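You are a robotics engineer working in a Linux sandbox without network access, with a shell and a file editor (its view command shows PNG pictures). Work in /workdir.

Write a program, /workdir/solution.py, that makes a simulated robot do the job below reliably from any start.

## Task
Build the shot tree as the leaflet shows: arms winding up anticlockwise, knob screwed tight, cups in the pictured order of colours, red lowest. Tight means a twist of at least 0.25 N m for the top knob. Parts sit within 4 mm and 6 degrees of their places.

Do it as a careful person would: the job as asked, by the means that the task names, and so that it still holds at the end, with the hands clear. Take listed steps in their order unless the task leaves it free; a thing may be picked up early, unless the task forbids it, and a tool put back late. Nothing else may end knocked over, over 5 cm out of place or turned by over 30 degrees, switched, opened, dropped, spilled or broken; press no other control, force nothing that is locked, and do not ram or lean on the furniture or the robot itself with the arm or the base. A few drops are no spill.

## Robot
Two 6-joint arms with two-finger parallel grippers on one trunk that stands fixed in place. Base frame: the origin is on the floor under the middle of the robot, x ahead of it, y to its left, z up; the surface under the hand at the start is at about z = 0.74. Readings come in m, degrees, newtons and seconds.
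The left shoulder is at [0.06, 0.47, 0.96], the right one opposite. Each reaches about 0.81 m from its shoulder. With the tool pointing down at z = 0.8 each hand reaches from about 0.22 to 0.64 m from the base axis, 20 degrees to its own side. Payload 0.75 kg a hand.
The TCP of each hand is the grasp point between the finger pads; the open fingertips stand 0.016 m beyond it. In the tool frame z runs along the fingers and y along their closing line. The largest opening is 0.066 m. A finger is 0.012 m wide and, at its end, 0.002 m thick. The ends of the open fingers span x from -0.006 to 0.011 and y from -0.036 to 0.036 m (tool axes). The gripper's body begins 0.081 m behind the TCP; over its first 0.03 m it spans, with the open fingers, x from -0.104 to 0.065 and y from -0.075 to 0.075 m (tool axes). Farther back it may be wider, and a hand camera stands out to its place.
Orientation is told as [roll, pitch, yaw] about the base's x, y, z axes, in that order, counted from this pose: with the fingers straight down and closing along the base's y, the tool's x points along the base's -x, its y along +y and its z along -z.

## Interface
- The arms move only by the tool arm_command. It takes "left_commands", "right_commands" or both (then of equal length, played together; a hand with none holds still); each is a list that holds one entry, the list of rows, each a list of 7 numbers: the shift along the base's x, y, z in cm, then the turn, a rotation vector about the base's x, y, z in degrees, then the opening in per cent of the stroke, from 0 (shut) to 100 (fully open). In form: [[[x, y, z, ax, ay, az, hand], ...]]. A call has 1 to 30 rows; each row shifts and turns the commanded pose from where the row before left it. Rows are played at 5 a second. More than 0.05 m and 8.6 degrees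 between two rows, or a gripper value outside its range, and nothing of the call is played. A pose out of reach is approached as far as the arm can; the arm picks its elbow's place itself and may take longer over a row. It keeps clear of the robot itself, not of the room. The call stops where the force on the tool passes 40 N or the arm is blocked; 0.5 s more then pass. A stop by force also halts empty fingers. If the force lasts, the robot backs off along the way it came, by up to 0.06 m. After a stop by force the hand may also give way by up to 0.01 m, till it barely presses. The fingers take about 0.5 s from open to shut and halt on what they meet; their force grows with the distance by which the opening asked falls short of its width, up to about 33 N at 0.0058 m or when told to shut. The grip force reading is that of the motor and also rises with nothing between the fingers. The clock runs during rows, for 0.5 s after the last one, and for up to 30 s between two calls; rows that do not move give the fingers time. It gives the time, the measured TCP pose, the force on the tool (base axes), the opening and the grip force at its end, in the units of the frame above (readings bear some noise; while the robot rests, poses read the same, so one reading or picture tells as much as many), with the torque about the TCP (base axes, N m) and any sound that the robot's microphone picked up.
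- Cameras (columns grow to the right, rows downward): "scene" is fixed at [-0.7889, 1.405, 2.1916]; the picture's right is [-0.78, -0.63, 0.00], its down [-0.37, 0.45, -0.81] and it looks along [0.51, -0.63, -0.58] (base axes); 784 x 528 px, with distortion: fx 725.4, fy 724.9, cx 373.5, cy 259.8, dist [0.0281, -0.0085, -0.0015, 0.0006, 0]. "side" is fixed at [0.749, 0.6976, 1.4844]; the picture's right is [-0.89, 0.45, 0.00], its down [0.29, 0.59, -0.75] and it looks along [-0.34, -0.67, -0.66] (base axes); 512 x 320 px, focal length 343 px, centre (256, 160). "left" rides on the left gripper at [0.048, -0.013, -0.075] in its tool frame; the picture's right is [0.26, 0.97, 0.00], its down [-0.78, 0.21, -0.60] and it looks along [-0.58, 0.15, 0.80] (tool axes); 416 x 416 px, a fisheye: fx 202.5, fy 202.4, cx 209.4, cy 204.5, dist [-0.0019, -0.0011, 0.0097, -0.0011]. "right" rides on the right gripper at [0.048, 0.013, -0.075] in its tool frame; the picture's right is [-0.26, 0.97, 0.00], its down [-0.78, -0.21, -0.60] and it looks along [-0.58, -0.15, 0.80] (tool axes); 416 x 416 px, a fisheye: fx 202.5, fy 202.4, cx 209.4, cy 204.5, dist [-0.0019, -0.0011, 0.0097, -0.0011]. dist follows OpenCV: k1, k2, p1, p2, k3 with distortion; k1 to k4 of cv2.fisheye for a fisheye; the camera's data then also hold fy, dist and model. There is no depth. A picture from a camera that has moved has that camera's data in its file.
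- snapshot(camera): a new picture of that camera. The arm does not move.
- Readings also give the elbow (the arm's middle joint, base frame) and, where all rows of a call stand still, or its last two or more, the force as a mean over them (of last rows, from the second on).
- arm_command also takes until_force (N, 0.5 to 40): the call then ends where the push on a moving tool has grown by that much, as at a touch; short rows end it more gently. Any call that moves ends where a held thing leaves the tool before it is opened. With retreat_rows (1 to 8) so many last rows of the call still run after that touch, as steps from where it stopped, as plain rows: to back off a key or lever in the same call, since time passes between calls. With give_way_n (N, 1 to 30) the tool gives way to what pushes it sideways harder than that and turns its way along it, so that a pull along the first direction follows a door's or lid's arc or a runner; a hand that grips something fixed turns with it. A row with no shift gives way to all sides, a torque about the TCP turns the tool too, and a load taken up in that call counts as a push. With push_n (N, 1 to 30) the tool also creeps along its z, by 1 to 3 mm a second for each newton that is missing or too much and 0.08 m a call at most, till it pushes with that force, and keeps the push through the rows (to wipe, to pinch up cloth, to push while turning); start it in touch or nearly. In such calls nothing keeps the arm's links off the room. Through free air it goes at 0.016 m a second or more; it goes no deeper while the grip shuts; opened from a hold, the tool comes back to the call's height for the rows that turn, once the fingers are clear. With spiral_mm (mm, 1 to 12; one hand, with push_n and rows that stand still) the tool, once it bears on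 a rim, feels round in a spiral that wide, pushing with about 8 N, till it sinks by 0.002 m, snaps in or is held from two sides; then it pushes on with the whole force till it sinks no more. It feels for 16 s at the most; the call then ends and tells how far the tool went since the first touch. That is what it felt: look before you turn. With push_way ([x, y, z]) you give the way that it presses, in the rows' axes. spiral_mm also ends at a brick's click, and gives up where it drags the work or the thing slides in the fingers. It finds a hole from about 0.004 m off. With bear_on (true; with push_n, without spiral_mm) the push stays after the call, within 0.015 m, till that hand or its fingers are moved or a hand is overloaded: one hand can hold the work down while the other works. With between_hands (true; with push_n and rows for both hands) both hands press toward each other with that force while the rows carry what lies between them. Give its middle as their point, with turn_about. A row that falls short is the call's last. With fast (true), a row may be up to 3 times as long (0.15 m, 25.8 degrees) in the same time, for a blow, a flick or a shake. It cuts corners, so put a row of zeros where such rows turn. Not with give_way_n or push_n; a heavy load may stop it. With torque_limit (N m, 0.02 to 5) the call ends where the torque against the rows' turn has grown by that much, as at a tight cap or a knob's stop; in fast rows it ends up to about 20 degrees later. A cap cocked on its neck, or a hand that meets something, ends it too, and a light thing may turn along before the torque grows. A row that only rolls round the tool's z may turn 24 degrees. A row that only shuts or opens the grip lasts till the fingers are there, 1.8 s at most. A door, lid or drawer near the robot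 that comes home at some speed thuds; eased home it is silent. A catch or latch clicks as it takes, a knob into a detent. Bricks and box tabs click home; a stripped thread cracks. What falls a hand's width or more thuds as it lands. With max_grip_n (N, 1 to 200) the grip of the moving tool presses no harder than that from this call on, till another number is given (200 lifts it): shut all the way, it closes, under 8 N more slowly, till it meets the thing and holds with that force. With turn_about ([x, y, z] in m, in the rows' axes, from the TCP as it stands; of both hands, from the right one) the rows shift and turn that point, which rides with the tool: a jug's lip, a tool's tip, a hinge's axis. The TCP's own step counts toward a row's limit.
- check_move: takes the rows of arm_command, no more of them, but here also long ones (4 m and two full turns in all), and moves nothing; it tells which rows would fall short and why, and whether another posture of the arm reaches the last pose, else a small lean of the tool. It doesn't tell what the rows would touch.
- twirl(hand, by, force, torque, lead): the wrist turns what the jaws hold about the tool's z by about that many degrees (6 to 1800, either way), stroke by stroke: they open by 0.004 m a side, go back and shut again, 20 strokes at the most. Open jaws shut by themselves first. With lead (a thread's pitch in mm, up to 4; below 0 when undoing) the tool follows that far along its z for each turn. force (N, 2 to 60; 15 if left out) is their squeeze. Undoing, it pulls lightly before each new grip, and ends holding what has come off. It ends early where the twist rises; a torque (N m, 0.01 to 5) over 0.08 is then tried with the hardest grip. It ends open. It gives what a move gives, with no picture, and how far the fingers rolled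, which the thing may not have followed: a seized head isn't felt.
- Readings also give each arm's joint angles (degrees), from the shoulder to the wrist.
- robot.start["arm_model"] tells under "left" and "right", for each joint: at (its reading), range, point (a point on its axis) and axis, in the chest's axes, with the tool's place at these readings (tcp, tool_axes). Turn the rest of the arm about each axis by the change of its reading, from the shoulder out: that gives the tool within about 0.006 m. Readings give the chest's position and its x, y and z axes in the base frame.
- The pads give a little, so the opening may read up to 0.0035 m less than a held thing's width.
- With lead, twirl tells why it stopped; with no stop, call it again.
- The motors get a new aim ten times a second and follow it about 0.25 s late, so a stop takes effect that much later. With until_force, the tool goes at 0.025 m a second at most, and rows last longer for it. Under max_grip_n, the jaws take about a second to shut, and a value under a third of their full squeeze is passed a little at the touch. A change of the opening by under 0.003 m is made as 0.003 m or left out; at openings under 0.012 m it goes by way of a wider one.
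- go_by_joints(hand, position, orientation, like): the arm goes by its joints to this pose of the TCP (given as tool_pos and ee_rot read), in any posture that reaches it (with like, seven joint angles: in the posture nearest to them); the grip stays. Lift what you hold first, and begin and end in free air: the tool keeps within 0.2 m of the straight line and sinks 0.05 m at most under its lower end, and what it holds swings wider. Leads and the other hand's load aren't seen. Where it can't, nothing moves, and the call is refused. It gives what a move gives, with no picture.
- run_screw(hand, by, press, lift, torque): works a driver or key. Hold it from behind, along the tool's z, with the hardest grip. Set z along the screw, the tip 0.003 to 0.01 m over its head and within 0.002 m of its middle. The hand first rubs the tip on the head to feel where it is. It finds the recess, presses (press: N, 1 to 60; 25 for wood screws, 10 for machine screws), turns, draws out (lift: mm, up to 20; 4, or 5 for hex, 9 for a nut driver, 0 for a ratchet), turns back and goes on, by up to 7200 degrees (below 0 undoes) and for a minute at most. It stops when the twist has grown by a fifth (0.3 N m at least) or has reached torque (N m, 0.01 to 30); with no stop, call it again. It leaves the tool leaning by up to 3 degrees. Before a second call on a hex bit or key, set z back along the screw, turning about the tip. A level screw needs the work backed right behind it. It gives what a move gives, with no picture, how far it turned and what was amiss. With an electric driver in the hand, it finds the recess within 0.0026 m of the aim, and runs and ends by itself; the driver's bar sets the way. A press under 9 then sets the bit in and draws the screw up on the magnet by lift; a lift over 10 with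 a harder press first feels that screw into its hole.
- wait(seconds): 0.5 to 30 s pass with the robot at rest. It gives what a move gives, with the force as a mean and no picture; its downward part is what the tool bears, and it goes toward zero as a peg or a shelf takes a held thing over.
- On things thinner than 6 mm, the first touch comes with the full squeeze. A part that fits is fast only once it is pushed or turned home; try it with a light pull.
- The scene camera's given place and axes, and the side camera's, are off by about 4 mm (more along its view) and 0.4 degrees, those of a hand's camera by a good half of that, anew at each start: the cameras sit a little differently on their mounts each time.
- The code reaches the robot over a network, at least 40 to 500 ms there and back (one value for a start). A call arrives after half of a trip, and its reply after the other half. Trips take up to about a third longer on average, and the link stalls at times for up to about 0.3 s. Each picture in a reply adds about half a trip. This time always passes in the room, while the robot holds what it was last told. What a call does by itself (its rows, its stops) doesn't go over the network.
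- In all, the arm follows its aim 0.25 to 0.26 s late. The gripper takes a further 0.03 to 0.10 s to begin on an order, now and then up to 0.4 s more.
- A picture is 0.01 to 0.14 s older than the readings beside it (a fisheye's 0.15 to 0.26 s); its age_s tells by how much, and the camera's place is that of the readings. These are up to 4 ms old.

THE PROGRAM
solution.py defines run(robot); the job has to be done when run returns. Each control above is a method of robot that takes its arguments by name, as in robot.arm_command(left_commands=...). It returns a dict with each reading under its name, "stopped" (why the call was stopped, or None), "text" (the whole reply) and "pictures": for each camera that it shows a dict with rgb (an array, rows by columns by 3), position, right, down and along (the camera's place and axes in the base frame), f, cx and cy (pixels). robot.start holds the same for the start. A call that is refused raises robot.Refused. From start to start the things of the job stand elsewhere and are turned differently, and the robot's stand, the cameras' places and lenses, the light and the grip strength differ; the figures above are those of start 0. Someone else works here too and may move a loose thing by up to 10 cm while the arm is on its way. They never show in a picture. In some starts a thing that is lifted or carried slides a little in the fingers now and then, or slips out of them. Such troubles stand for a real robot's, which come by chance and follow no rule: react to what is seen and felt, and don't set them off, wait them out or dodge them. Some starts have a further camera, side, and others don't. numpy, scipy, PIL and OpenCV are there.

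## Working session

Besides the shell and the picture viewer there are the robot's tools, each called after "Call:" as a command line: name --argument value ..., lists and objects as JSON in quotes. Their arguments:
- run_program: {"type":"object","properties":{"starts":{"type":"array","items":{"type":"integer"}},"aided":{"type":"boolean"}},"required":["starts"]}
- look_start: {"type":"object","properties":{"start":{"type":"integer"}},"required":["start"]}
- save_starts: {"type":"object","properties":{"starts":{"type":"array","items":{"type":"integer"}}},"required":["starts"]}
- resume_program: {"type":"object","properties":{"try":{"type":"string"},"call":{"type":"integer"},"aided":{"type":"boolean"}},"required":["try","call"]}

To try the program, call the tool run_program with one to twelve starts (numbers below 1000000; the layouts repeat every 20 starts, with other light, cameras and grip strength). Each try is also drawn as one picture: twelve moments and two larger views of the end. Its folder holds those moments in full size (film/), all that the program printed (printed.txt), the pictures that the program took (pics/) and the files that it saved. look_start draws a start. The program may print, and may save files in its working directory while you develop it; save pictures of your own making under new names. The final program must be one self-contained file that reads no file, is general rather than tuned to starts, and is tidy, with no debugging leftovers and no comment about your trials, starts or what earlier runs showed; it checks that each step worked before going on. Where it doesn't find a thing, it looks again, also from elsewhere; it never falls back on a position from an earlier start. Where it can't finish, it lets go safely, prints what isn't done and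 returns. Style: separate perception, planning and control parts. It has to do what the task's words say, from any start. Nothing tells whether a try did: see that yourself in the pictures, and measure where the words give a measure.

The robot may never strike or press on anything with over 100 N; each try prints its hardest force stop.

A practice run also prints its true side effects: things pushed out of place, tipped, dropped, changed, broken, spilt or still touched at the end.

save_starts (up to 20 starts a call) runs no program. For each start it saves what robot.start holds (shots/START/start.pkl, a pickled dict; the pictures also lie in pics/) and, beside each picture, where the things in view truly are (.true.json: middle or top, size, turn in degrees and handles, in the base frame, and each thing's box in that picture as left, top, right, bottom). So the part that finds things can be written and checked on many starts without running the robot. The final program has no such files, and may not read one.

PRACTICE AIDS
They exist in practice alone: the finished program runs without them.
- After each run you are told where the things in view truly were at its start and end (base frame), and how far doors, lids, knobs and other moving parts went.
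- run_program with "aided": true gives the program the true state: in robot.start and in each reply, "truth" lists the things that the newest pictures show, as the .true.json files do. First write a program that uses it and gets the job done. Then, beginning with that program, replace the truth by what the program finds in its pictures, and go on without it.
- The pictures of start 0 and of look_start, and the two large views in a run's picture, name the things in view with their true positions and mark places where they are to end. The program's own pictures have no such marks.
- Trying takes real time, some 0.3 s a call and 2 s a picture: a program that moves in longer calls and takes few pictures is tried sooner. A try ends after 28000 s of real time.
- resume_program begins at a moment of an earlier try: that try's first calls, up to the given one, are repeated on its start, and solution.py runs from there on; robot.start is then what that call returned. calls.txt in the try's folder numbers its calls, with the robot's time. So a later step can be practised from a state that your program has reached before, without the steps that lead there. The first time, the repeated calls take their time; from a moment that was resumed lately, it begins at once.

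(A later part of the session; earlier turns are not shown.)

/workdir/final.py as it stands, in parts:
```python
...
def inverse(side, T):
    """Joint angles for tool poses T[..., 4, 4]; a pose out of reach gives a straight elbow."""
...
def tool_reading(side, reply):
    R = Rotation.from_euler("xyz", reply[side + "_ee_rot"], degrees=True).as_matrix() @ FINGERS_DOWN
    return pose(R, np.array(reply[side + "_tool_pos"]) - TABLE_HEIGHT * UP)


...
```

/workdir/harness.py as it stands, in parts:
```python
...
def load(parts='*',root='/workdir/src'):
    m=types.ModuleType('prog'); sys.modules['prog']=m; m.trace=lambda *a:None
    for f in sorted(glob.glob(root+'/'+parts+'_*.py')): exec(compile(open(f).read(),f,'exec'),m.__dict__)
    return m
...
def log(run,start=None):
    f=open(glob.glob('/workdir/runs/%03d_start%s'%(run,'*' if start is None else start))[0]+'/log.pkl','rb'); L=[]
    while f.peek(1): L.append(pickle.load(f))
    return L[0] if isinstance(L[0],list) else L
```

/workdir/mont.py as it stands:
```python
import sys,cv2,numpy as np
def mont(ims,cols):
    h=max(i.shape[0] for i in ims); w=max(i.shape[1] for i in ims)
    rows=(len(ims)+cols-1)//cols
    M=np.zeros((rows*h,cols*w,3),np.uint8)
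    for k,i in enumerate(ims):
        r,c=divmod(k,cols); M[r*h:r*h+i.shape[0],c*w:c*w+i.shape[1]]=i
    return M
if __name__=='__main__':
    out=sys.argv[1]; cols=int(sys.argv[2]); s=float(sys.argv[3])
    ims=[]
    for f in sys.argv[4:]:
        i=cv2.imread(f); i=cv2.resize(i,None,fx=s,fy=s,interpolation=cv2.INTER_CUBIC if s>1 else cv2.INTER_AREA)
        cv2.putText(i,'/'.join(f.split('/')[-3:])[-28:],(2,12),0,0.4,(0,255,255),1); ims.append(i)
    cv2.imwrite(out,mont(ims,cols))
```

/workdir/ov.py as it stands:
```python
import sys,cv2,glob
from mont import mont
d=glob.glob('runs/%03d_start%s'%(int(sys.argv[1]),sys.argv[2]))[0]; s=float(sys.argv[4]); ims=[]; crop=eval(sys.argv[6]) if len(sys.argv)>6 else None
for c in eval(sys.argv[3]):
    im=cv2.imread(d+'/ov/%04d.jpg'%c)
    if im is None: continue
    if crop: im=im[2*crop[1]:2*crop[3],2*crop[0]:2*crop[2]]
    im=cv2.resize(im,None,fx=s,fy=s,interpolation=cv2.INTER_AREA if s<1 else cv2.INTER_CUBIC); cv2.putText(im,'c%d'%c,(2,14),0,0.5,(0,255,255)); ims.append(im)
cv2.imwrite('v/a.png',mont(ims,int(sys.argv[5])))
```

```bash
cd /workdir; cat > y6.py <<'EOF'
import harness,numpy as np
P=harness.load(); L=harness.log(32,502)
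for i in (322,362,364,366,368,369,371):
    r=L[i][2]
    if 'left_joint angles' in r: print(i,P.inverse('left',P.tool_reading('left',r))/P.DEG,r['left_joint angles'],len(L[i][1].get('left_commands',[[]])[0]))
EOF
python3 y6.py; grep -E "^c3[01][0-9] reach" runs/032_start502/out.txt; python3 ov.py 32 502 "[363,365,367,370]" 0.7 2; cat y5?.txt
```

```text
362 [-51.35  27.04  84.38  14.18  20.85 162.36] [51.3, 27.1, 0.0, 84.4, -14.1, 20.7, -162.5] 3
364 [-51.44  27.97  85.49  15.93  19.24 160.35] [51.4, 27.9, 0.0, 85.5, -16.0, 19.2, -160.3] 18
366 [-51.26  28.12  86.61  17.34  16.12 159.14] [51.3, 28.1, 0.0, 86.6, -17.6, 16.2, -158.8] 5
368 [-51.75  27.31  91.61  48.35   8.25 128.08] [51.7, 27.3, 0.0, 91.6, -48.4, 8.2, -128.1] 4
369 [-51.65  27.73  92.79  70.45   6.16 106.08] [51.7, 27.7, 0.0, 92.8, -70.6, 6.2, -106.0] 6
371 [-51.73  27.74  92.84  72.33   6.31 104.27] [51.7, 27.7, 0.0, 92.9, -73.0, 6.2, -103.7] 2
c307 reach arm left tilt 42 top az 0 cost 3.0
```

View /workdir/v/a.png

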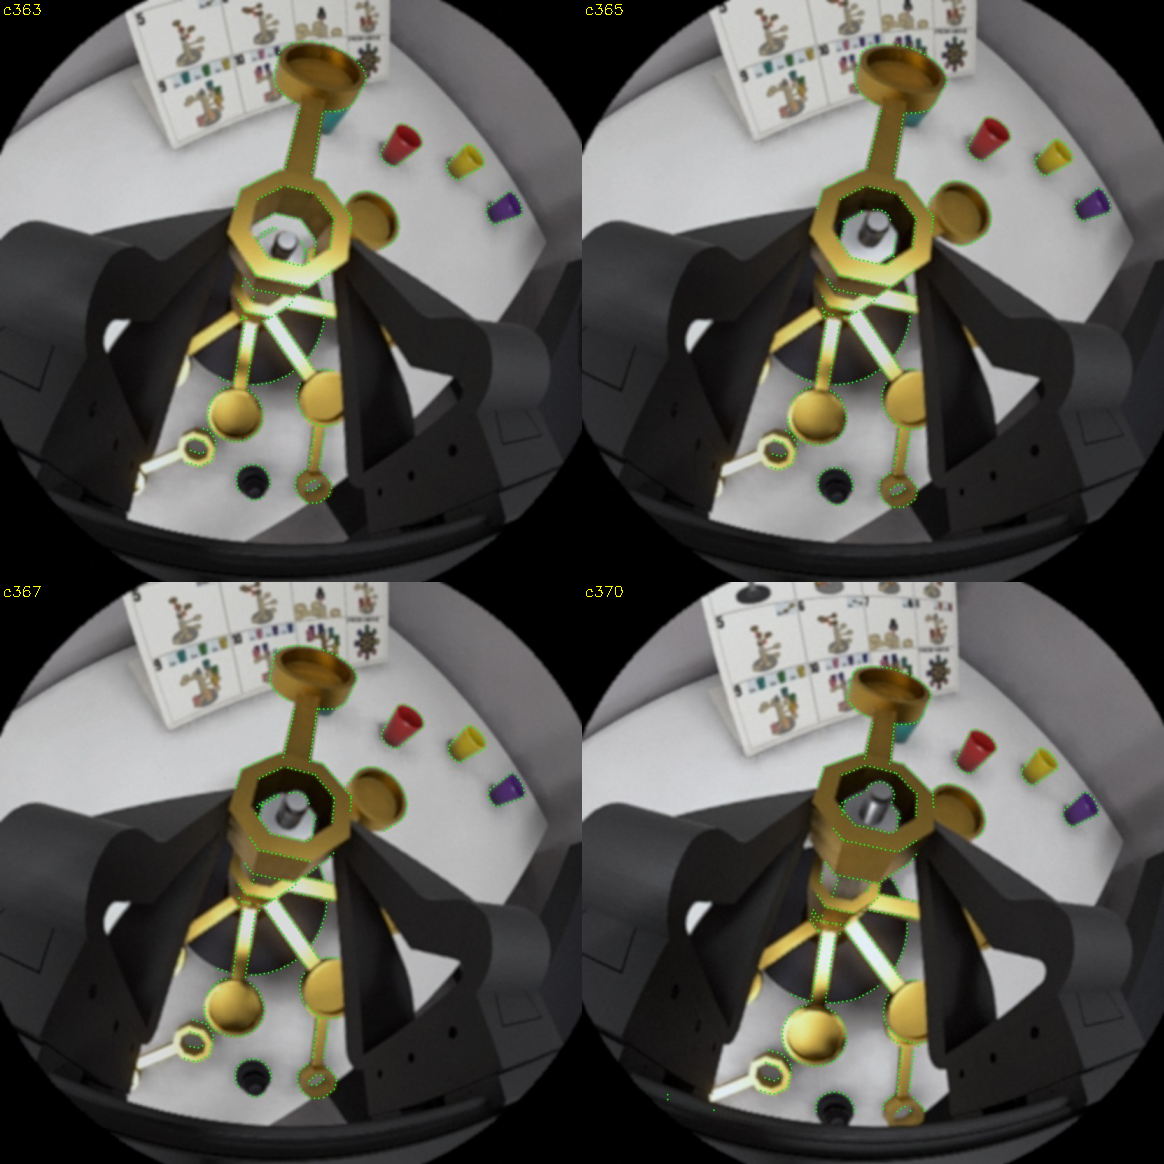

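```bash
cd /workdir; sleep 420; cat y5?.txt; ls -la states
```

```text
FAULTS {'arm': {5}, 'knob': {0}, 'cup': {2, 5}} -1
32 501 22
FAULTS {'arm': {3}, 'knob': set(), 'cup': {2, 6}} 7
32 502 25
FAULTS {'arm': {3}, 'knob': {0}, 'cup': {5, 7}} -1
32 508 11
FAULTS {'arm': {0}, 'knob': {0}, 'cup': {2, 6}} -1
32 510 22
31 405 4
31 407 6
FAULTS {'arm': {5}, 'knob': {0}, 'cup': {2, 6}} 7
32 512 17
FAULTS {'arm': {0}, 'knob': set(), 'cup': {2, 7}} 16
32 516 23
FAULTS {'arm': {6}, 'knob': {0}, 'cup': {1, 7}} 2
32 514 29
FAULTS {'arm': {0}, 'knob': {0}, 'cup': {4, 6}} 7
32 500 143
Traceback (most recent call last):
  File "/workdir/old/src_030/f_job.py", line 395, in build
    step()
    ~~~~^^
  File "/workdir/old/src_030/f_job.py", line 181, in mount_arm
    self.make_room()
    ~~~~~~~~~~~~~~^^
  File "/workdir/old/src_030/f_job.py", line 138, in make_room
    self.clear_away(body)
    ~~~~~~~~~~~~~~~^^^^^^
  File "/workdir/old/src_030/f_job.py", line 125, in clear_away
    self.hands.shift(body, leg)
    ~~~~~~~~~~~~~~~~^^^^^^^^^^^
  File "/workdir/old/src_030/e_handling.py", line 184, in shift
    self.pick(body, leg.side, leg.grasp)
    ~~~~~~~~~^^^^^^^^^^^^^^^^^^^^^^^^^^^
  File "/workdir/old/src_030/e_handling.py", line 139, in pick
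    self.rise_if_free(side)
    ~~~~~~~~~~~~~~~~~^^^^^^
  File "/workdir/old/src_030/e_handling.py", line 104, in rise_if_free
    self.glide(side, tools[np.argmax(np.r_[closing_in, True])])
    ~~~~~~~~~~^^^^^^^^^^^^^^^^^^^^^^^^^^^^^^^^^^^^^^^^^^^^^^^^^
  File "/workdir/old/src_030/e_handling.py", line 78, in glide
    self.trace_path(side, between(start, T, eased(int(max(distance / pace, angle / turn_pace)) + 1)), **options)
    ~~~~~~~~~~~~~~~^^^^^^^^^^^^^^^^^^^^^^^^^^^^^^^^^^^^^^^^^^^^^^^^^^^^^^^^^^^^^^^^^^^^^^^^^^^^^^^^^^^^^^^^^^^^^
  File "/workdir/old/src_030/e_handling.py", line 71, in trace_path
    self.arrived(side)
    ~~~~~~~~~~~~^^^^^^
  File "/workdir/old/src_030/e_handling.py", line 50, in arrived
    raise Trouble(f"the {body.name} slipped out of the {side} hand")
prog.Trouble: the arm slipped out of the right hand

During handling of the above exception, another exception occurred:

Traceback (most recent call last):
  File "/workdir/y5.py", line 22, in <module>
    with contextlib.redirect_stdout(io.StringIO()): job.build()
                                                    ~~~~~~~~~^^
  File "/workdir/old/src_030/f_job.py", line 397, in build
    trace("step", "TROUBLE", trouble)
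    ~~~~~^^^^^^^^^^^^^^^^^^^^^^^^^^^^
  File "/workdir/y5.py", line 19, in trace
    if kind=='step' and a[0]=='TROUBLE': out.append(dict(st.dump(P,job),kind='trouble',call=len(R.log)-1,text=str(a[1])))
                                                         ~~~~~~~^^^^^^^
  File "/workdir/st.py", line 6, in dump
    bodies=[(b.shape.name,b.colour,ix(b.holder),b.local,b.lost,b.hanging) for b in B],stack=[ix(b) for b in job.stack],tight=job.tight,
                                                               ^^^^^^^^^
AttributeError: 'Body' object has no attribute 'hanging'
total 92136
drwxr-xr-x  2 agent agent     4096 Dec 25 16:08 .
drwxr-xr-x 12 agent agent     4096 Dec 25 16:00 ..
-rw-r--r--  1 agent agent  2423360 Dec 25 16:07 31_405.pkl
-rw-r--r--  1 agent agent  2749281 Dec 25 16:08 31_407.pkl
-rw-r--r--  1 agent agent 31191476 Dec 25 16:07 32_500.pkl
-rw-r--r--  1 agent agent  7982405 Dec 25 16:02 32_501.pkl
-rw-r--r--  1 agent agent 10575609 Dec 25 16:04 32_502.pkl
-rw-r--r--  1 agent agent  3463159 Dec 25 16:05 32_508.pkl
-rw-r--r--  1 agent agent  8644259 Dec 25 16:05 32_510.pkl
-rw-r--r--  1 agent agent  5124818 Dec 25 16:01 32_512.pkl
-rw-r--r--  1 agent agent 13930477 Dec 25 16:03 32_514.pkl
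-rw-r--r--  1 agent agent  8233229 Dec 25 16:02 32_516.pkl
```

```bash
cd /workdir; ls; wc -l src/*.py; cat src/a_geometry.py
```

```text
__pycache__
a7.py
a8.py
an5.py
an6.py
build.py
dev2.py
dev_fault.py
dev_main.py
devlog.py
e1.py
e2.py
e3.py
e4.py
e5.py
e6.py
f0.txt
f1.py
f1.txt
f2.py
f3.py
f4.py
f5.py
f6.py
fa.pkl
fake.py
fb.pkl
final.py
geom.pkl
harness.py
k1.py
k2.py
k3.py
k4.py
k5.py
k6.py
k7.py
k8.py
kin.py
lay.py
mont.py
moves.pkl
old
opt_survey.py
ov
ov.py
p1.py
p2.py
p3.py
p4.py
pics
plot.py
pnp.py
r1.py
r2.py
r3.py
r4.py
r5.py
r6.py
r7.py
replay.py
runs
shots
show.py
solution.py
src
st.py
start0
states
sub.py
t2.py
t3.py
t4.py
v
vis.py
w1.py
w2.py
w3.py
w4.py
x1.py
x10.py
x11.py
x12.py
x13.py
x2.py
x3.py
x4.py
x5.py
x6.py
x7.py
x8.py
x9.py
y1.py
y2.py
y3.py
y4.py
y5.py
y5a.txt
y5b.txt
y6.py
z.py
   311 src/a_geometry.py
   701 src/b_perception.py
   366 src/c_planning.py
    99 src/d_control.py
   285 src/e_handling.py
   436 src/f_job.py
  2198 total
"""Builds the shot tree: eight arms up the post, the knob screwed tight, eight cups on the dishes.

Perception calibrates both robot arms against the things on the table and keeps a map of these things.
Planning picks grasps, places to hand things over and free paths on that map.
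Control turns joint paths into rows for the robot. The job strings the steps together and checks each.
Lengths are in metres, angles in radians, poses 4 x 4 matrices; z = 0 is the table top.
"""
import itertools
from collections import Counter, namedtuple
from functools import partial

import cv2
import numpy as np
from scipy.optimize import least_squares
from scipy.sparse.csgraph import dijkstra
from scipy.spatial import ConvexHull
from scipy.spatial.transform import Rotation

MM = 1e-3
DEG = np.pi / 180
TURN = 2 * np.pi
UP = np.array([0.0, 0.0, 1.0])
SIDES = {"right": -1, "left": 1}
COLOUR_ORDER = ["red", "orange", "yellow", "green", "teal", "blue", "purple", "pink"]


class Trouble(Exception):
    """A step did not work."""


# ======================================================================================================
# Geometry
# ======================================================================================================

def rot(axis, angle):
    """Rotation matrices about a coordinate axis (0, 1 or 2) for one angle or an array of them."""
    angle = np.asarray(angle, float)
    i, j = (axis + 1) % 3, (axis + 2) % 3
    R = np.zeros(angle.shape + (3, 3))
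    R[..., axis, axis] = 1
    R[..., i, i] = R[..., j, j] = np.cos(angle)
    R[..., j, i] = np.sin(angle)
    R[..., i, j] = -np.sin(angle)
    return R


def pose(R=np.eye(3), p=(0, 0, 0)):
    R, p = np.asarray(R, float), np.asarray(p, float)
    T = np.zeros(np.broadcast_shapes(R.shape[:-2], p.shape[:-1]) + (4, 4))
    T[..., :3, :3], T[..., :3, 3], T[..., 3, 3] = R, p, 1
    return T


def flat_pose(x, y, yaw=0.0, z=0.0):
    return pose(rot(2, yaw), (x, y, z))


def raised(T, height):
    """The pose moved up by a height, or by each of an array of heights."""
    return pose(p=np.multiply.outer(height, UP)) @ T


def invert(T):
    return np.linalg.inv(T)


def moved(T, points):
    return points @ np.swapaxes(T[..., :3, :3], -1, -2) + T[..., None, :3, 3]


def from_twist(x):
    return pose(cv2.Rodrigues(np.array(x[3:], float))[0], x[:3])


def to_twist(T):
    return np.r_[T[:3, 3], Rotation.from_matrix(T[:3, :3]).as_rotvec()]


def adjoint(T):
    """Carries a small twist from the frame T into the frame that T is given in."""
    A = np.zeros((6, 6))
    A[:3, :3] = A[3:, 3:] = T[:3, :3]
    A[:3, 3:] = np.cross(T[:3, 3], T[:3, :3].T).T
    return A


def unit(v):
    return v / (np.linalg.norm(v, axis=-1, keepdims=True) + 1e-12)


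def wrap(angle, period=TURN):
    return (angle + period / 2) % period - period / 2


def yaw_of(T):
    return np.arctan2(T[1, 0], T[0, 0])


def tilt_of(T):
    return np.arccos(np.clip(T[2, 2], -1, 1))


def between(A, B, shares):
    """Poses on the straight way from A to B."""
    turn = Rotation.from_matrix(B[:3, :3] @ A[:3, :3].T).as_rotvec()
    return pose(Rotation.from_rotvec(np.outer(shares, turn)).as_matrix() @ A[:3, :3],
                A[:3, 3] + np.outer(shares, B[:3, 3] - A[:3, 3]))


def apart(A, B):
    """Distance and angle between two poses."""
    twist = to_twist(invert(A) @ B)
    return np.linalg.norm(twist[:3]), np.linalg.norm(twist[3:])


def eased(rows):
    """Shares of a way, one a row, that start and end slowly."""
    t = np.arange(1, rows + 1) / rows
    return t - np.sin(TURN * t) / (3 * np.pi)


def spread(shift, turn):
    """Covariance of a twist; shift in mm and turn in degrees, each one number or three."""
    return np.diag(np.r_[np.ones(3) * shift * MM, np.ones(3) * turn * DEG] ** 2)


# ======================================================================================================
# The robot's build
# ======================================================================================================

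TABLE_HEIGHT = 0.74
SHOULDER = {side: np.array([0.06, 0.47 * sign, 0.96 - TABLE_HEIGHT]) for side, sign in SIDES.items()}
UPPER_ARM, ELBOW_KINK = np.hypot(0.3, 0.05955), np.arctan2(0.05955, 0.3)
FOREARM, WRIST_TO_TCP = 0.3, 0.1997
JOINT_MIN = np.array([-110, -95, 25, -150, 12, -171]) * DEG
JOINT_MAX = np.array([110, 68, 168, 150, 122, 171]) * DEG
FINGERS_DOWN = np.diag([-1.0, 1.0, -1.0])
FLANGE_TO_TOOL = rot(1, np.pi / 2)
TRUNK_EDGE = np.array([0.182, 0.135])  # x and z of the upper front edge that the robot keeps its hands off
STROKE = 0.066
PINCH = np.array([0.004, 0.0, 0.012])  # where the fingertips touch a thing, in the tool frame


def forward(side, q):
    """Elbow, wrist and tool pose for joint angles q[..., 6]."""
    swing = rot(2, q[..., 0])
    elbow = SHOULDER[side] + UPPER_ARM * (swing @ rot(1, q[..., 1] + ELBOW_KINK))[..., 2]
    forearm = swing @ rot(1, q[..., 1] + q[..., 2] - np.pi / 2)
    wrist = elbow + FOREARM * forearm[..., 0]
    flange = forearm @ rot(0, q[..., 3]) @ rot(1, q[..., 4]) @ rot(0, q[..., 5])
    return elbow, wrist, pose(flange @ FLANGE_TO_TOOL, wrist + WRIST_TO_TCP * flange[..., 0])


def inverse(side, T):
    """Joint angles for tool poses T[..., 4, 4]; a pose out of reach gives a straight elbow."""
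    wrist = T[..., :3, 3] - WRIST_TO_TCP * T[..., :3, 2] - SHOULDER[side]
    out, height = np.hypot(wrist[..., 0], wrist[..., 1]), wrist[..., 2]
    span = np.hypot(out, height)
    bend = np.arccos(np.clip((UPPER_ARM ** 2 + span ** 2 - FOREARM ** 2) / (2 * UPPER_ARM * span), -1, 1))
    lean = np.arctan2(out, height) - bend
    dip = np.arctan2(UPPER_ARM * np.cos(lean) - height, out - UPPER_ARM * np.sin(lean))
    swing = np.arctan2(wrist[..., 1], wrist[..., 0])
    M = np.swapaxes(rot(2, swing) @ rot(1, dip), -1, -2) @ T[..., :3, :3] @ FLANGE_TO_TOOL.T
    return np.stack([swing, lean - ELBOW_KINK, dip + np.pi / 2 - lean + ELBOW_KINK,
                     np.arctan2(M[..., 1, 0], -M[..., 2, 0]), np.arccos(np.clip(M[..., 0, 0], -1, 1)),
                     np.arctan2(M[..., 0, 1], M[..., 0, 2])], -1)


def within_limits(q):
    return ((q >= JOINT_MIN) & (q <= JOINT_MAX)).all(-1)


def gravity_levers(side, q):
    """How strongly the arm's weight loads each joint, as lever lengths."""
    elbow, wrist, tool = forward(side, q)
    out = rot(2, q[..., 0])[..., 0]
    forearm = unit(wrist - elbow)
    hand = 0.05 * tool[..., :3, 2]
    at_elbow = wrist - elbow + hand
    at_shoulder = at_elbow + 1.5 * (elbow - SHOULDER[side])
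    pitch_axis = unit(np.cross(forearm, hand))
    zero = np.zeros(q.shape[:-1])
    return np.stack([zero, (at_shoulder * out).sum(-1), (at_elbow * out).sum(-1),
                     -np.cross(forearm, hand)[..., 2], -np.cross(pitch_axis, hand)[..., 2], zero], -1)


def leaning(azimuth, tilt, camera_on_top):
    """Tool orientation whose fingers lean by tilt toward an azimuth and close along a level line."""
    return rot(2, azimuth) @ rot(1, -np.asarray(tilt)) @ FINGERS_DOWN @ rot(2, np.pi * np.asarray(camera_on_top))


def pinching(point, R):
    """Tool pose with orientation R that has its fingertips at a point."""
    return pose(R, point - R @ PINCH)


def swung(angle):
    """A turn about the line between the fingertips, in the tool's frame."""
    return pinching(PINCH, rot(1, angle))


# Balls (x, y, z, radius; mm) that cover a finger, with y counted outward from its pad, and the rest of a hand.
FINGER_BALLS = MM * np.array([
    (4, 2, 11, 5), (3, 4, -1, 8), (2, 7, -16, 11), (-7, 10, -33, 11), (11, 10, -33, 11),
    (-11, 16, -54, 15), (15, 16, -54, 15), (0, 20, -72, 18)])
BODY_BALLS = MM * np.array(
    [(x, y, -97, 19) for x in (-12, 12) for y in (-60, -30, 0, 30, 60)]
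    + [(0, y, -127, 28) for y in (-45, 0, 45)] + [(0, 0, -160, 38), (0, 0, -200, 40)]
    + [(-88, -8, -113, 26), (-88, 8, -113, 26), (-50, 0, -112, 20), (47, -12, -90, 19), (47, 12, -90, 19)])
# Convex pieces of a finger (mm) as the hand's own camera sees it.
FINGER_OUTLINE = [MM * np.array(piece) for piece in (
    [(x, y, 16) for x in (-2, 9.5) for y in (0, 2)] + [(x, y, -46) for x in (-21, 24) for y in (2.5, 24)],
    [(x, y, z) for x, z in ((-25, -46), (26, -44), (29, -55), (26, -72), (-25, -72)) for y in (5, 30)])]


def hand_balls(opening):
    finger = FINGER_BALLS + (0, opening / 2, 0, 0)
    return np.vstack([finger, finger * (1, -1, 1, 1), BODY_BALLS])


# ======================================================================================================
# The parts' shapes
# ======================================================================================================

BASE_RADIUS, BASE_HEIGHT, FIRST_SEAT = 0.078, 0.012, 0.0335
POST_FLAT, POST_SHOULDER, POST_TOP, STUD_TOP = 0.012, 0.1945, 0.2005, 0.214
RING_FLAT, BORE_FLAT, RING_HEIGHT = 0.018, 0.01235, 0.021
ARM_LENGTH, DISH_RADIUS, DISH_HEIGHT, DISH_FLOOR = 0.098, 0.023, 0.014, 0.004
CUP_FOOT, CUP_RIM, CUP_HEIGHT = 0.017, 0.0225, 0.056
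KNOB_RADIUS, KNURL_HEIGHT, KNOB_HEIGHT, THREAD_PITCH = 0.018, 0.013, 0.0365, 0.00125
FACET, CROWN = np.pi / 4, ARM_LENGTH + DISH_RADIUS

# layers: groups of convex pieces, later groups in front; hole: the two mouths of a bore;
# creases: sharp edges (both ends and both faces' normals);
# drums: upright cylinders (x, bottom, top, radius, bore) that fill the part.
Shape = namedtuple("Shape", "name layers hole creases drums centre")


def circle(radius, z, x=0.0, corners=32, phase=0.0):
    a = (np.arange(corners) + phase) * TURN / corners
    return np.c_[x + radius * np.cos(a), radius * np.sin(a), np.full(corners, z)]


def octagon(flat, z):
    return circle(flat / np.cos(FACET / 2), z, corners=8, phase=0.5)


def lathe(*profile, x=0.0, corners=32):
    return np.vstack([circle(radius, z, x, corners) for radius, z in profile])


def creases_of(piece):
    hull = ConvexHull(piece)
    normals = hull.equations[:, :3]
    return np.array([(*piece[np.delete(hull.simplices[face], k)], normals[face], normals[other])
                     for face, others in enumerate(hull.neighbors) for k, other in enumerate(others)
                     if face < other and normals[face] @ normals[other] < 0.95])


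RING = np.vstack([octagon(RING_FLAT, 0), octagon(RING_FLAT, RING_HEIGHT)])
BORE = (octagon(BORE_FLAT, 0), octagon(BORE_FLAT, RING_HEIGHT))
POST = np.vstack([octagon(POST_FLAT, FIRST_SEAT), octagon(POST_FLAT, POST_SHOULDER), octagon(0.009, POST_TOP)])
NO_CREASES = np.zeros((0, 4, 3))
ARM = Shape(
    "arm",
    [[RING, np.array(list(itertools.product((RING_FLAT, ARM_LENGTH - 0.022), (-0.005, 0.005), (0, 0.008)))),
      lathe((DISH_RADIUS, 0), (DISH_RADIUS, DISH_HEIGHT), x=ARM_LENGTH)]],
    BORE,
    np.array([c for c in creases_of(RING) if c[:2, 2].min() > 0]
             + [(a, b, UP, unit(-(a + b) * (1, 1, 0))) for a, b in zip(BORE[1], np.roll(BORE[1], 1, 0))]),
    np.array([(0, 0, RING_HEIGHT, 0.019, 0.0128), (ARM_LENGTH, 0, DISH_HEIGHT, DISH_RADIUS, 0)]
             + [(x, 0, 0.008, 0.006, 0) for x in (0.025, 0.036, 0.047, 0.058, 0.069)]),
    np.array([0.05, 0, 0.008]))
CUP = Shape(
    "cup", [[lathe((CUP_FOOT, 0), (CUP_RIM, CUP_HEIGHT))]], (), NO_CREASES,
    np.array([(0, 0, 0.02, 0.019, 0), (0, 0.02, 0.04, 0.021, 0), (0, 0.04, CUP_HEIGHT, CUP_RIM, 0)]),
    np.array([0, 0, 0.03]))
KNOB = Shape(
    "knob",
    [[lathe((KNOB_RADIUS, 0), (KNOB_RADIUS, KNURL_HEIGHT)),
      lathe((0.0073, KNURL_HEIGHT), (0.0122, 0.0287), (0.00785, KNOB_HEIGHT))]], (), NO_CREASES,
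    np.array([(0, 0, KNURL_HEIGHT, KNOB_RADIUS, 0), (0, KNURL_HEIGHT, KNOB_HEIGHT, 0.0122, 0)]),
    np.array([0, 0, 0.013]))
TREE = Shape(
    "tree",
    [[lathe((BASE_RADIUS, 0), (BASE_RADIUS, BASE_HEIGHT), corners=64)],
     [POST, lathe((0.004, POST_TOP), (0.004, STUD_TOP), corners=16)]], (),
    np.array([c for c in creases_of(POST) if c[:2, 2].max() > FIRST_SEAT]),
    np.array([(0, 0, BASE_HEIGHT, BASE_RADIUS, 0), (0, 0, FIRST_SEAT, 0.019, 0), (0, 0, POST_TOP, 0.0125, 0),
              (0, 0, STUD_TOP, 0.004, 0)]),
    np.array([0, 0, 0.006]))
IN_DISH = flat_pose(ARM_LENGTH, 0, 0, DISH_FLOOR)


def seat(level):
    """Pose of the arm on that level (0 is the lowest) in the frame of the base."""
    return flat_pose(0, 0, level * FACET, FIRST_SEAT + level * RING_HEIGHT)


def balls_of(shape):
    """Balls (x, y, z, radius) that roughly cover a part."""
    x, bottom, top, radius, _ = shape.drums.T
    half = np.minimum(radius, (top - bottom) / 2 + 0.002)
    balls = []
    for k in range(len(x)):
        inner = radius[k] - half[k]
        centres = circle(inner, (bottom[k] + top[k]) / 2, x[k], 6 if inner > 0.002 else 1)
        balls.append(np.c_[centres, np.full(len(centres), half[k])])
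    return np.vstack(balls)
```

```bash
cd /workdir; cat src/c_planning.py
```

```text
# ======================================================================================================
# Planning
# ======================================================================================================

LIFT, CUP_LIFT, KNOB_LIFT = 0.055, 0.035, 0.027  # straight ways up from the table, a dish and the stud
CLOSE_MARGIN, TRAVEL_MARGIN = 0.003, 0.025
SIDE_ROOM = 0.635  # how far to either side the arms go, unless parts lie farther out
EASY = 3.5  # the highest cost of a move that is made without looking for a way round
PARK = np.array([0, -30, 110, 0, 90, 0]) * DEG
# Postures of the right arm that see the whole table from above and tell all joint offsets apart.
SURVEY = DEG * np.array([
    (11, 43, 36, 54, 102, 143), (2, 36, 52, 57, 116, 25), (-15, -18, 129, 60, 74, -3), (15, 7, 81, 12, 93, -145),
    (72, 40, 45, -48, 76, -162), (51, -13, 129, -92, 33, -117), (58, 32, 54, -36, 92, -65),
    (56, 36, 49, -54, 117, -27)])

Grasp = np.dtype([("tool", float, (4, 4)), ("width", float), ("cost", float)])  # tool in the part's frame
# Poses of which a part is to reach one, the straight way down to it, and the turns that it is given there.
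Goal = namedtuple("Goal", "poses lift turns", defaults=(LIFT, (0,)))
Move = namedtuple("Move", "cost side grasp pose")
NO_MOVE = Move(np.inf, None, None, None)


def mirrored(side, q):
    """A posture of the right arm, for either arm."""
    return q * (1 if side == "right" else np.array([-1, 1, 1, -1, 1, -1]))


def grasps_at(point, width, azimuths, tilts, best_tilt, cost_below=None, cost_on_top=None):
    """Grasps round a point, angles in degrees, with the camera below and on top if given a cost for it."""
    cameras = [(on_top, cost) for on_top, cost in enumerate((cost_below, cost_on_top)) if cost is not None]
    return np.array([(pinching(np.array(point), leaning(azimuth * DEG, tilt * DEG, on_top)), width,
                      cost + ((tilt - best_tilt) / 25) ** 2)
                     for azimuth in azimuths for tilt in tilts for on_top, cost in cameras], Grasp)


def opening_for(width):
    return np.minimum(width + 0.017, STROKE)


ALL_ROUND = range(0, 360, 15)
RING_FLATS = (0, 45, -45, 135, -135, 180)
ROUND_DISH = [azimuth for azimuth in ALL_ROUND if abs(wrap(azimuth, 180)) <= 60]
THREADING_GRASPS = grasps_at((0, 0, 0.011), 2 * RING_FLAT, RING_FLATS, range(10, 45, 4), 28, cost_on_top=0)
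TILTS = (5, 15, 25, 33, 40, 47, 54, 60)
GRASPS = {
    "arm": np.r_[grasps_at((0, 0, 0.011), 2 * RING_FLAT, RING_FLATS, TILTS, 20, 0, 0.3),
                 grasps_at((0, 0, 0.0165), 2 * RING_FLAT, (90, -90), TILTS, 20, 1.2, 1.5),
                 grasps_at((ARM_LENGTH, 0, 0.0095), 2 * DISH_RADIUS, ROUND_DISH, TILTS, 20, 0.7, 1)],
    "cup": grasps_at((0, 0, 0.038), 0.043, ALL_ROUND, range(0, 61, 10), 25, 0, 1.5),
    "knob": grasps_at((0, 0, 0.009), 2 * KNOB_RADIUS, ALL_ROUND, TILTS, 15, 0, 1.5)}
SCREWING_GRASPS = grasps_at((0, 0, 0.009), 2 * KNOB_RADIUS, ALL_ROUND, range(8, 41, 4), 15, 0)
STRAIGHTENING_GRASPS = grasps_at((ARM_LENGTH, 0, 0.008), 2 * DISH_RADIUS,
                                 [a for a in ROUND_DISH if abs(wrap(a, 180)) <= 45], TILTS, 20, 0, 0.5)
# How a part is put down that cannot be held upright: an arm then falls flat, the others lie on their sides.
TIPPED = {"arm": 60 * DEG, "cup": 84.4 * DEG, "knob": 110 * DEG}


def all_round(T):
    """The pose turned about its own upright axis in even steps."""
    return T @ pose(rot(2, np.array(ALL_ROUND) * DEG))


def clockwise(angle):
    return 0, -angle / 2, -angle


def strain(q):
    """A cost for postures near the joints' limits or near a singular one."""
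    room = np.minimum(q - JOINT_MIN, JOINT_MAX - q) / DEG
    return (ramp(room, np.array([8, 8, 20, 15, 20, 8]), 0) ** 2).sum(-1) * 1.5


class Extent:
    """The part of the table that the parts were found on. The leaflet leans back somewhere beyond it."""

    def __init__(self):
        self.y = np.linspace(-0.7, 0.7, 71)
        self.far, self.near = np.full(len(self.y), 0.62), 0.3
        self.right, self.left = -0.4, 0.4

    def include(self, body):
        balls = balls_of(body.shape)
        x, y, _ = moved(body.local, balls[:, :3]).T
        aside = np.maximum(np.abs(self.y[:, None] - y) - 0.1, 0)
        self.far = np.maximum(self.far, (x + balls[:, 3] + 0.035 - aside).max(1))
        self.near = min(self.near, (x - balls[:, 3]).min())
        self.right, self.left = min(self.right, (y - balls[:, 3]).min()), max(self.left, (y + balls[:, 3]).max())

    def inside(self, points):
        """How far points lie inside the part of the table that is fit for putting things down."""
        x, y = points[..., 0], points[..., 1]
        return np.minimum.reduce([x - self.near, 0.63 - x, y - self.right, self.left - y])

    def off_walls(self, y):
        """Distance to walls that may stand close beside the arms or the outermost parts."""
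        return np.minimum(y - min(self.right - 0.08, -SIDE_ROOM), max(self.left + 0.08, SIDE_ROOM) - y)


class Room:
    """What one robot arm has to keep clear of, as the map has it now."""

    def __init__(self, planner, side, drums):
        self.world, self.extent, self.shunned = planner.world, planner.extent, planner.shunned[side]
        self.side, self.drums = side, drums

    def gaps(self, q, opening, load=None):
        """Least gaps to all else and to the table for postures q[n, 6]; load: balls in the tool's frame."""
        elbow, wrist, as_read = forward(self.side, q)
        hand = hand_balls(opening)
        balls = hand if load is None else np.vstack([hand, load])
        points = np.concatenate([moved(self.world.tool(self.side, q), balls[:, :3]),
                                 np.stack([elbow, (elbow + wrist) / 2], 1)], 1)
        radii = np.r_[balls[:, 3], 0.04, 0.04]
        x, y, z = np.moveaxis(points, 2, 0)
        leaflet = np.interp(y, self.extent.y, self.extent.far) + 0.5 * z - x
        parked_arm = np.maximum(0.36 + SIDES[self.side] * y, x - 0.42)
        gaps = np.minimum.reduce([self.drums.distance(points), leaflet, parked_arm, self.extent.off_walls(y)]) - radii
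        trunk = (moved(as_read, balls[:, :3])[..., ::2] - TRUNK_EDGE).max(2) - balls[:, 3]
        return np.minimum(gaps.min(1), trunk.min(1)), (z - radii).min(1)

    def clearance(self, q, opening, load=None):
        return np.minimum(*self.gaps(q, opening, load))

    def rate(self, tools, opening, lift=LIFT):
        """Costs of coming straight down to tool poses[n]; infinite where the hand cannot."""
        q = self.world.readings(self.side, raised(tools, np.linspace(0, lift, 4)[:, None]))
        good = within_limits(q).all(0) & (np.abs(np.diff(q, axis=0)).max((0, 2)) < 20 * DEG)
        gap = np.where(good, np.inf, 0)
        for level in q:
            left = np.flatnonzero(gap > CLOSE_MARGIN)
            for some in np.array_split(left, len(left) // 300 + 1):
                to_things, to_table = self.gaps(level[some], opening)
                gap[some] = np.minimum.reduce([gap[some], to_things, np.where(to_table > 0.002, np.inf, 0)])
        costs = strain(q).max(0) + 3 * ramp(gap, 0.016, CLOSE_MARGIN) ** 2
        for T in self.shunned:
            near = np.linalg.norm(tools[:, :3, 3] - T[:3, 3], axis=1) < 0.09
            costs += 1.5 * near * ((tools[:, :3, :3] * T[:3, :3]).sum((1, 2)) > 1 + 2 * np.cos(20 * DEG))
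        return np.where(gap > CLOSE_MARGIN, costs, np.inf)

    def rate_grasps(self, grasps, goal):
        """Costs [grasp, pose] of holding a part at each of a goal's poses."""
        costs = np.zeros((len(grasps), len(goal.poses)))
        for width, turn in itertools.product(np.unique(grasps["width"]), goal.turns):
            alike = grasps["width"] == width
            tools = (goal.poses @ flat_pose(0, 0, turn) @ grasps["tool"][alike, None]).reshape(-1, 4, 4)
            _, distinct, back = np.unique(tools.round(4).reshape(-1, 16) + 0.0, True, True, axis=0)
            rated = self.rate(tools[distinct], opening_for(width), goal.lift)
            costs[alike] = np.maximum(costs[alike], rated[back].reshape(-1, len(goal.poses)))
        return costs

    def route(self, start, goal, opening, load=None):
        """Waypoints of a free way in joint space; a narrower one if there is no other."""
        for margin, count in ((TRAVEL_MARGIN, 120), (0.017, 400)):
            waypoints = self.search(start, goal, opening, load, margin, count)
            if waypoints is not None:
                return waypoints
        raise Trouble(f"no free way for the {self.side} arm")

    def search(self, start, goal, opening, load, margin, count):
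        """Searches a roadmap of so many scattered postures, whose edges are checked only when wanted."""
        ends = np.array([start, goal])
        tools = self.world.tool(self.side, ends)
        over = self.world.readings(self.side, raised(tools, np.array([0.04, 0.09, 0.16, 0.25])[:, None]))
        back = self.world.readings(self.side, tools @ raised(np.eye(4), -np.array([0.06, 0.14])[:, None]))
        aside = self.world.readings(self.side, pose(p=circle(0.06, 0.01, corners=8)) @ tools[0])
        near = np.vstack([*over, *back, aside])
        random = np.random.default_rng(0)
        scattered = start + random.uniform(0, 1, (count, 1)) * (goal - start)
        scattered += random.normal((0, -15, 0, 0, 0, 0), (10, 15, 15, 15, 15, 15), (count, 6)) * DEG
        nodes = np.vstack([near, scattered, mirrored(self.side, np.vstack([SURVEY, PARK]))])
        nodes = nodes[within_limits(nodes)]
        end_gaps = np.minimum(self.clearance(ends, opening, load), margin) - 0.002

        def free(q):
            to_ends = np.linalg.norm(self.world.tool(self.side, q)[:, None, :3, 3] - tools[:, :3, 3], axis=2)
            return self.clearance(q, opening, load) > np.minimum((end_gaps + 0.15 * to_ends).min(1), margin)

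        nodes = np.vstack([ends, nodes[free(nodes)]])
        steps = np.abs(nodes[:, None] - nodes) * (1, 1, 0.8, 0.5, 0.5, 0.35)
        lengths, checked = np.linalg.norm(steps, axis=2) + 0.15, set()
        for _ in range(3 * count):
            distances, previous = dijkstra(lengths, indices=1, return_predecessors=True)
            if np.isinf(distances[0]):
                break
            path = [0]
            while path[-1] != 1:
                path.append(previous[path[-1]])
            for i, j in sorted(set(zip(path, path[1:])) - checked):
                if not free(np.linspace(nodes[i], nodes[j], int(steps[i, j].sum() / (1.2 * DEG)) + 3)).all():
                    lengths[i, j] = lengths[j, i] = np.inf
                    break
                checked.add((i, j))
            else:
                return nodes[path[1:]]
        return None


class Planner:
    """Chooses hands, grasps, places to put things down and places to look from."""

    def __init__(self, world):
        self.world, self.extent = world, Extent()
        self.shunned = {side: [] for side in SIDES}  # tool poses at which something went wrong

    def room(self, side, without=(), extra=()):
        return Room(self, side, Drums([*self.world.placed(without), *extra]))

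    def finished_tree(self):
        """The shapes and poses that the tree will be made of."""
        T = self.world.bodies[0].local
        return [(TREE, T)] + [(shape, T @ seat(level) @ offset)
                              for level in range(8) for shape, offset in ((ARM, np.eye(4)), (CUP, IN_DISH))]

    def access(self, body, without=(), extra=()):
        """The easiest way to take hold of a part, were some others gone and some extra shapes there."""
        grasps, T, best = GRASPS[body.shape.name], self.world.pose(body), NO_MOVE
        for side in SIDES:
            costs = grasps["cost"] + self.room(side, [body, *without], extra).rate_grasps(grasps, Goal(T[None]))[:, 0]
            if costs.min() < best.cost:
                best = Move(costs.min(), side, grasps[costs.argmin()], T)
        return best

    def shut_in(self, body):
        """Whether the finished tree would leave the hands no easy way to a part."""
        return self.access(body, self.world.bodies, self.finished_tree()).cost > EASY

    def blockers(self, body):
        """The loose parts that keep the hands from a part."""
        loose = [other for other in self.world.loose() if other is not body]
        cost, side, grasp, T = self.access(body, loose)
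        if side is None or self.access(body).cost < cost + EASY:
            return []
        return [other for other in loose if Room(self, side, Drums([(other.shape, other.local)])).rate_grasps(
            grasp[None], Goal(T[None]))[0, 0] > cost + 0.5]

    def holds(self, body, side, grasps, goal=None):
        """The grasps that work at a goal, or where the part is, with that cost added, and the best pose of each."""
        goal = goal or Goal(self.world.pose(body)[None])
        costs = self.room(side, [body]).rate_grasps(grasps, goal)
        good = np.isfinite(costs.min(1))
        usable = grasps[good]
        usable["cost"] += costs.min(1)[good]
        return usable, goal.poses[costs.argmin(1)[good]]

    def direct(self, body, grasps, goal, fetch=True):
        """The best way for one hand to hold a part at a goal, and to fetch it from where it is."""
        best = NO_MOVE
        for side in SIDES:
            usable, poses = self.holds(body, side, self.holds(body, side, grasps)[0] if fetch else grasps, goal)
            if len(usable) and usable["cost"].min() < best.cost:
                k = usable["cost"].argmin()
                best = Move(usable["cost"][k], side, usable[k], poses[k])
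        return best

    def stroke(self, knob):
        """The best arc for a hand to turn the knob through at a time, and the hold for it."""
        T = self.world.pose(knob)
        holds = {arc: self.direct(knob, SCREWING_GRASPS, Goal(T[None], KNOB_LIFT, clockwise(arc)), False)
                 for arc in np.array([40, 60, 80, 100]) * DEG}
        return min(holds.items(), key=lambda item: item[1].cost + 250 * DEG / item[0])

    def free_spots(self, body, rest=np.eye(4)):
        """Poses on the table, grouped by place, at which a part stands clear of all else and of the tree's reach."""
        balls, drums = balls_of(body.shape), self.world.drums([body])
        post = self.world.bodies[0].local[:2, 3]
        centred = flat_pose(*-moved(rest, body.shape.centre[None])[0, :2]) @ rest
        for x, y in itertools.product(np.arange(0.28, 0.6, 0.035), np.arange(-0.49, 0.5, 0.035)):
            poses = all_round(flat_pose(x, y)) @ centred
            points = moved(poses, balls[:, :3])
            gaps = np.minimum.reduce([drums.distance(points) - 0.02, self.extent.inside(points),
                                      np.linalg.norm(points[..., :2] - post, axis=2) - CROWN - 0.012])
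            good = (gaps - balls[:, 3]).min(1) > 0
            if good.any():
                yield poses[good]

    def relay(self, body, grasps, goal):
        """The best first leg of taking a part to a goal by way of a stop on the table, or else of two stops."""
        all_grasps = GRASPS[body.shape.name]
        first = {side: self.holds(body, side, all_grasps)[0] for side in SIDES}
        second = {side: self.holds(body, side, grasps, goal)[0] for side in SIDES}
        leg = self.stopover(body, first, second)
        if leg.side is None:
            leg = self.stopover(body, first, {side: all_grasps for side in SIDES if len(second[side])})
            leg = leg._replace(cost=leg.cost + EASY)
        return leg

    def stopover(self, body, first, second):
        """The best move with one of the first grasps to a spot at which one of the second can take the part."""
        first, second = ({side: g[np.argsort(g["cost"])[:most]] for side, g in legs.items() if len(g)}
                         for legs, most in ((first, 30), (second, 100)))
        if not first or not second:
            return NO_MOVE
        rooms = {side: self.room(side, [body], self.finished_tree()) for side in SIDES}
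        shoulders = np.array([SHOULDER[min(legs, key=lambda s: legs[s]["cost"][0])] for legs in (first, second)])
        spots = sorted(self.free_spots(body), key=lambda poses: (np.linalg.norm(
            moved(poses[0], body.shape.centre[None]) - shoulders, axis=1) ** 4).sum())
        best, workable = NO_MOVE, 0
        for poses in spots:
            onward = np.min([(rooms[side].rate_grasps(g, Goal(poses)) + g["cost"][:, None]).min(0)
                             for side, g in second.items()], 0)
            poses, onward = poses[np.isfinite(onward)], onward[np.isfinite(onward)]
            for side, g in first.items() if len(poses) else ():
                costs = rooms[side].rate_grasps(g, Goal(poses)) + g["cost"][:, None] + onward
                k, n = np.unravel_index(costs.argmin(), costs.shape)
                workable += np.isfinite(costs[k, n])
                if costs[k, n] < best.cost:
                    best = Move(costs[k, n], side, g[k], poses[n])
            if workable >= 8:
                break
        return best

    def nearest_spots(self, body, rest):
        here = self.world.pose(body)[:3, 3]
        return sorted(self.free_spots(body, rest), key=lambda poses: np.linalg.norm(poses[0, :3, 3] - here))

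    def way_down(self, body, side, grasp):
        """The nearest free spot at which a hand can put down what it holds, best upright; or None."""
        for R in (np.eye(3), rot(1, TIPPED[body.shape.name]), self.world.pose(body)[:3, :3]):
            for poses in self.nearest_spots(body, resting(body.shape, R)):
                usable, best = self.holds(body, side, grasp[None], Goal(poses))
                if len(usable) and usable["cost"][0] < grasp["cost"] + 2:
                    return best[0]
        return None

    def overturning(self, body):
        """A move that takes a part off its head."""
        grasps = GRASPS[body.shape.name].copy()
        grasps["tool"] = grasps["tool"] @ swung(np.pi)
        usable = {side: self.holds(body, side, grasps)[0] for side in SIDES}
        for poses in self.nearest_spots(body, resting(body.shape, rot(1, TIPPED[body.shape.name]))):
            for side in SIDES:
                both, best = self.holds(body, side, usable[side], Goal(poses))
                if len(both):
                    k = both["cost"].argmin()
                    return Move(both["cost"][k], side, both[k], best[k])
        return NO_MOVE

    def tree_turn(self, tree, cups):
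        """Which facet of the post to give the lowest arm so that the cups are easiest to set."""
        def cost(T):
            placed, total = [(TREE, T)] + [(ARM, T @ seat(level)) for level in range(8)], 0
            for level, cup in enumerate(cups):
                goal = T @ seat(level) @ IN_DISH
                nearer = "left" if cup.local[1, 3] > 0 else "right"
                grasps = GRASPS["cup"][::2]
                costs = {side: Room(self, side, Drums(placed)).rate_grasps(grasps, Goal(goal[None]))[:, 0]
                         for side in SIDES}
                total += min((costs[side] + grasps["cost"]).min(initial=20) + (side != nearer) for side in SIDES)
                placed.append((CUP, goal))
            return total

        return min(np.arange(8) * FACET, key=lambda turn: cost(tree.local @ flat_pose(0, 0, turn)))

    def viewpoints(self, side, point, distance, steepness):
        """Free postures from which the camera sees a point about so, with their azimuths, the easiest first."""
        azimuth, tilt, steeper, farther = np.array(list(itertools.product(
            np.array(ALL_ROUND) * DEG, np.array([0, 15, 30]) * DEG, np.array([0, -10, 10]) * DEG, (0, 0.15, 0.3)))).T
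        R = leaning(azimuth, tilt + 45 * DEG - steepness - steeper, False)
        eyes = point - distance * (1 + farther[:, None]) * (rot(2, azimuth) @ rot(1, steepness + steeper))[..., 0]
        q = self.world.readings(side, pose(R, eyes - R @ self.world.mounts[side][:3, 3]))
        good = np.flatnonzero(within_limits(q))
        good = good[self.room(side).clearance(q[good], STROKE) > TRAVEL_MARGIN]
        good = good[np.argsort((strain(q) + 0.5 * tilt + 2 * np.abs(steeper) + 3 * farther)[good])]
        return q[good], azimuth[good]
```

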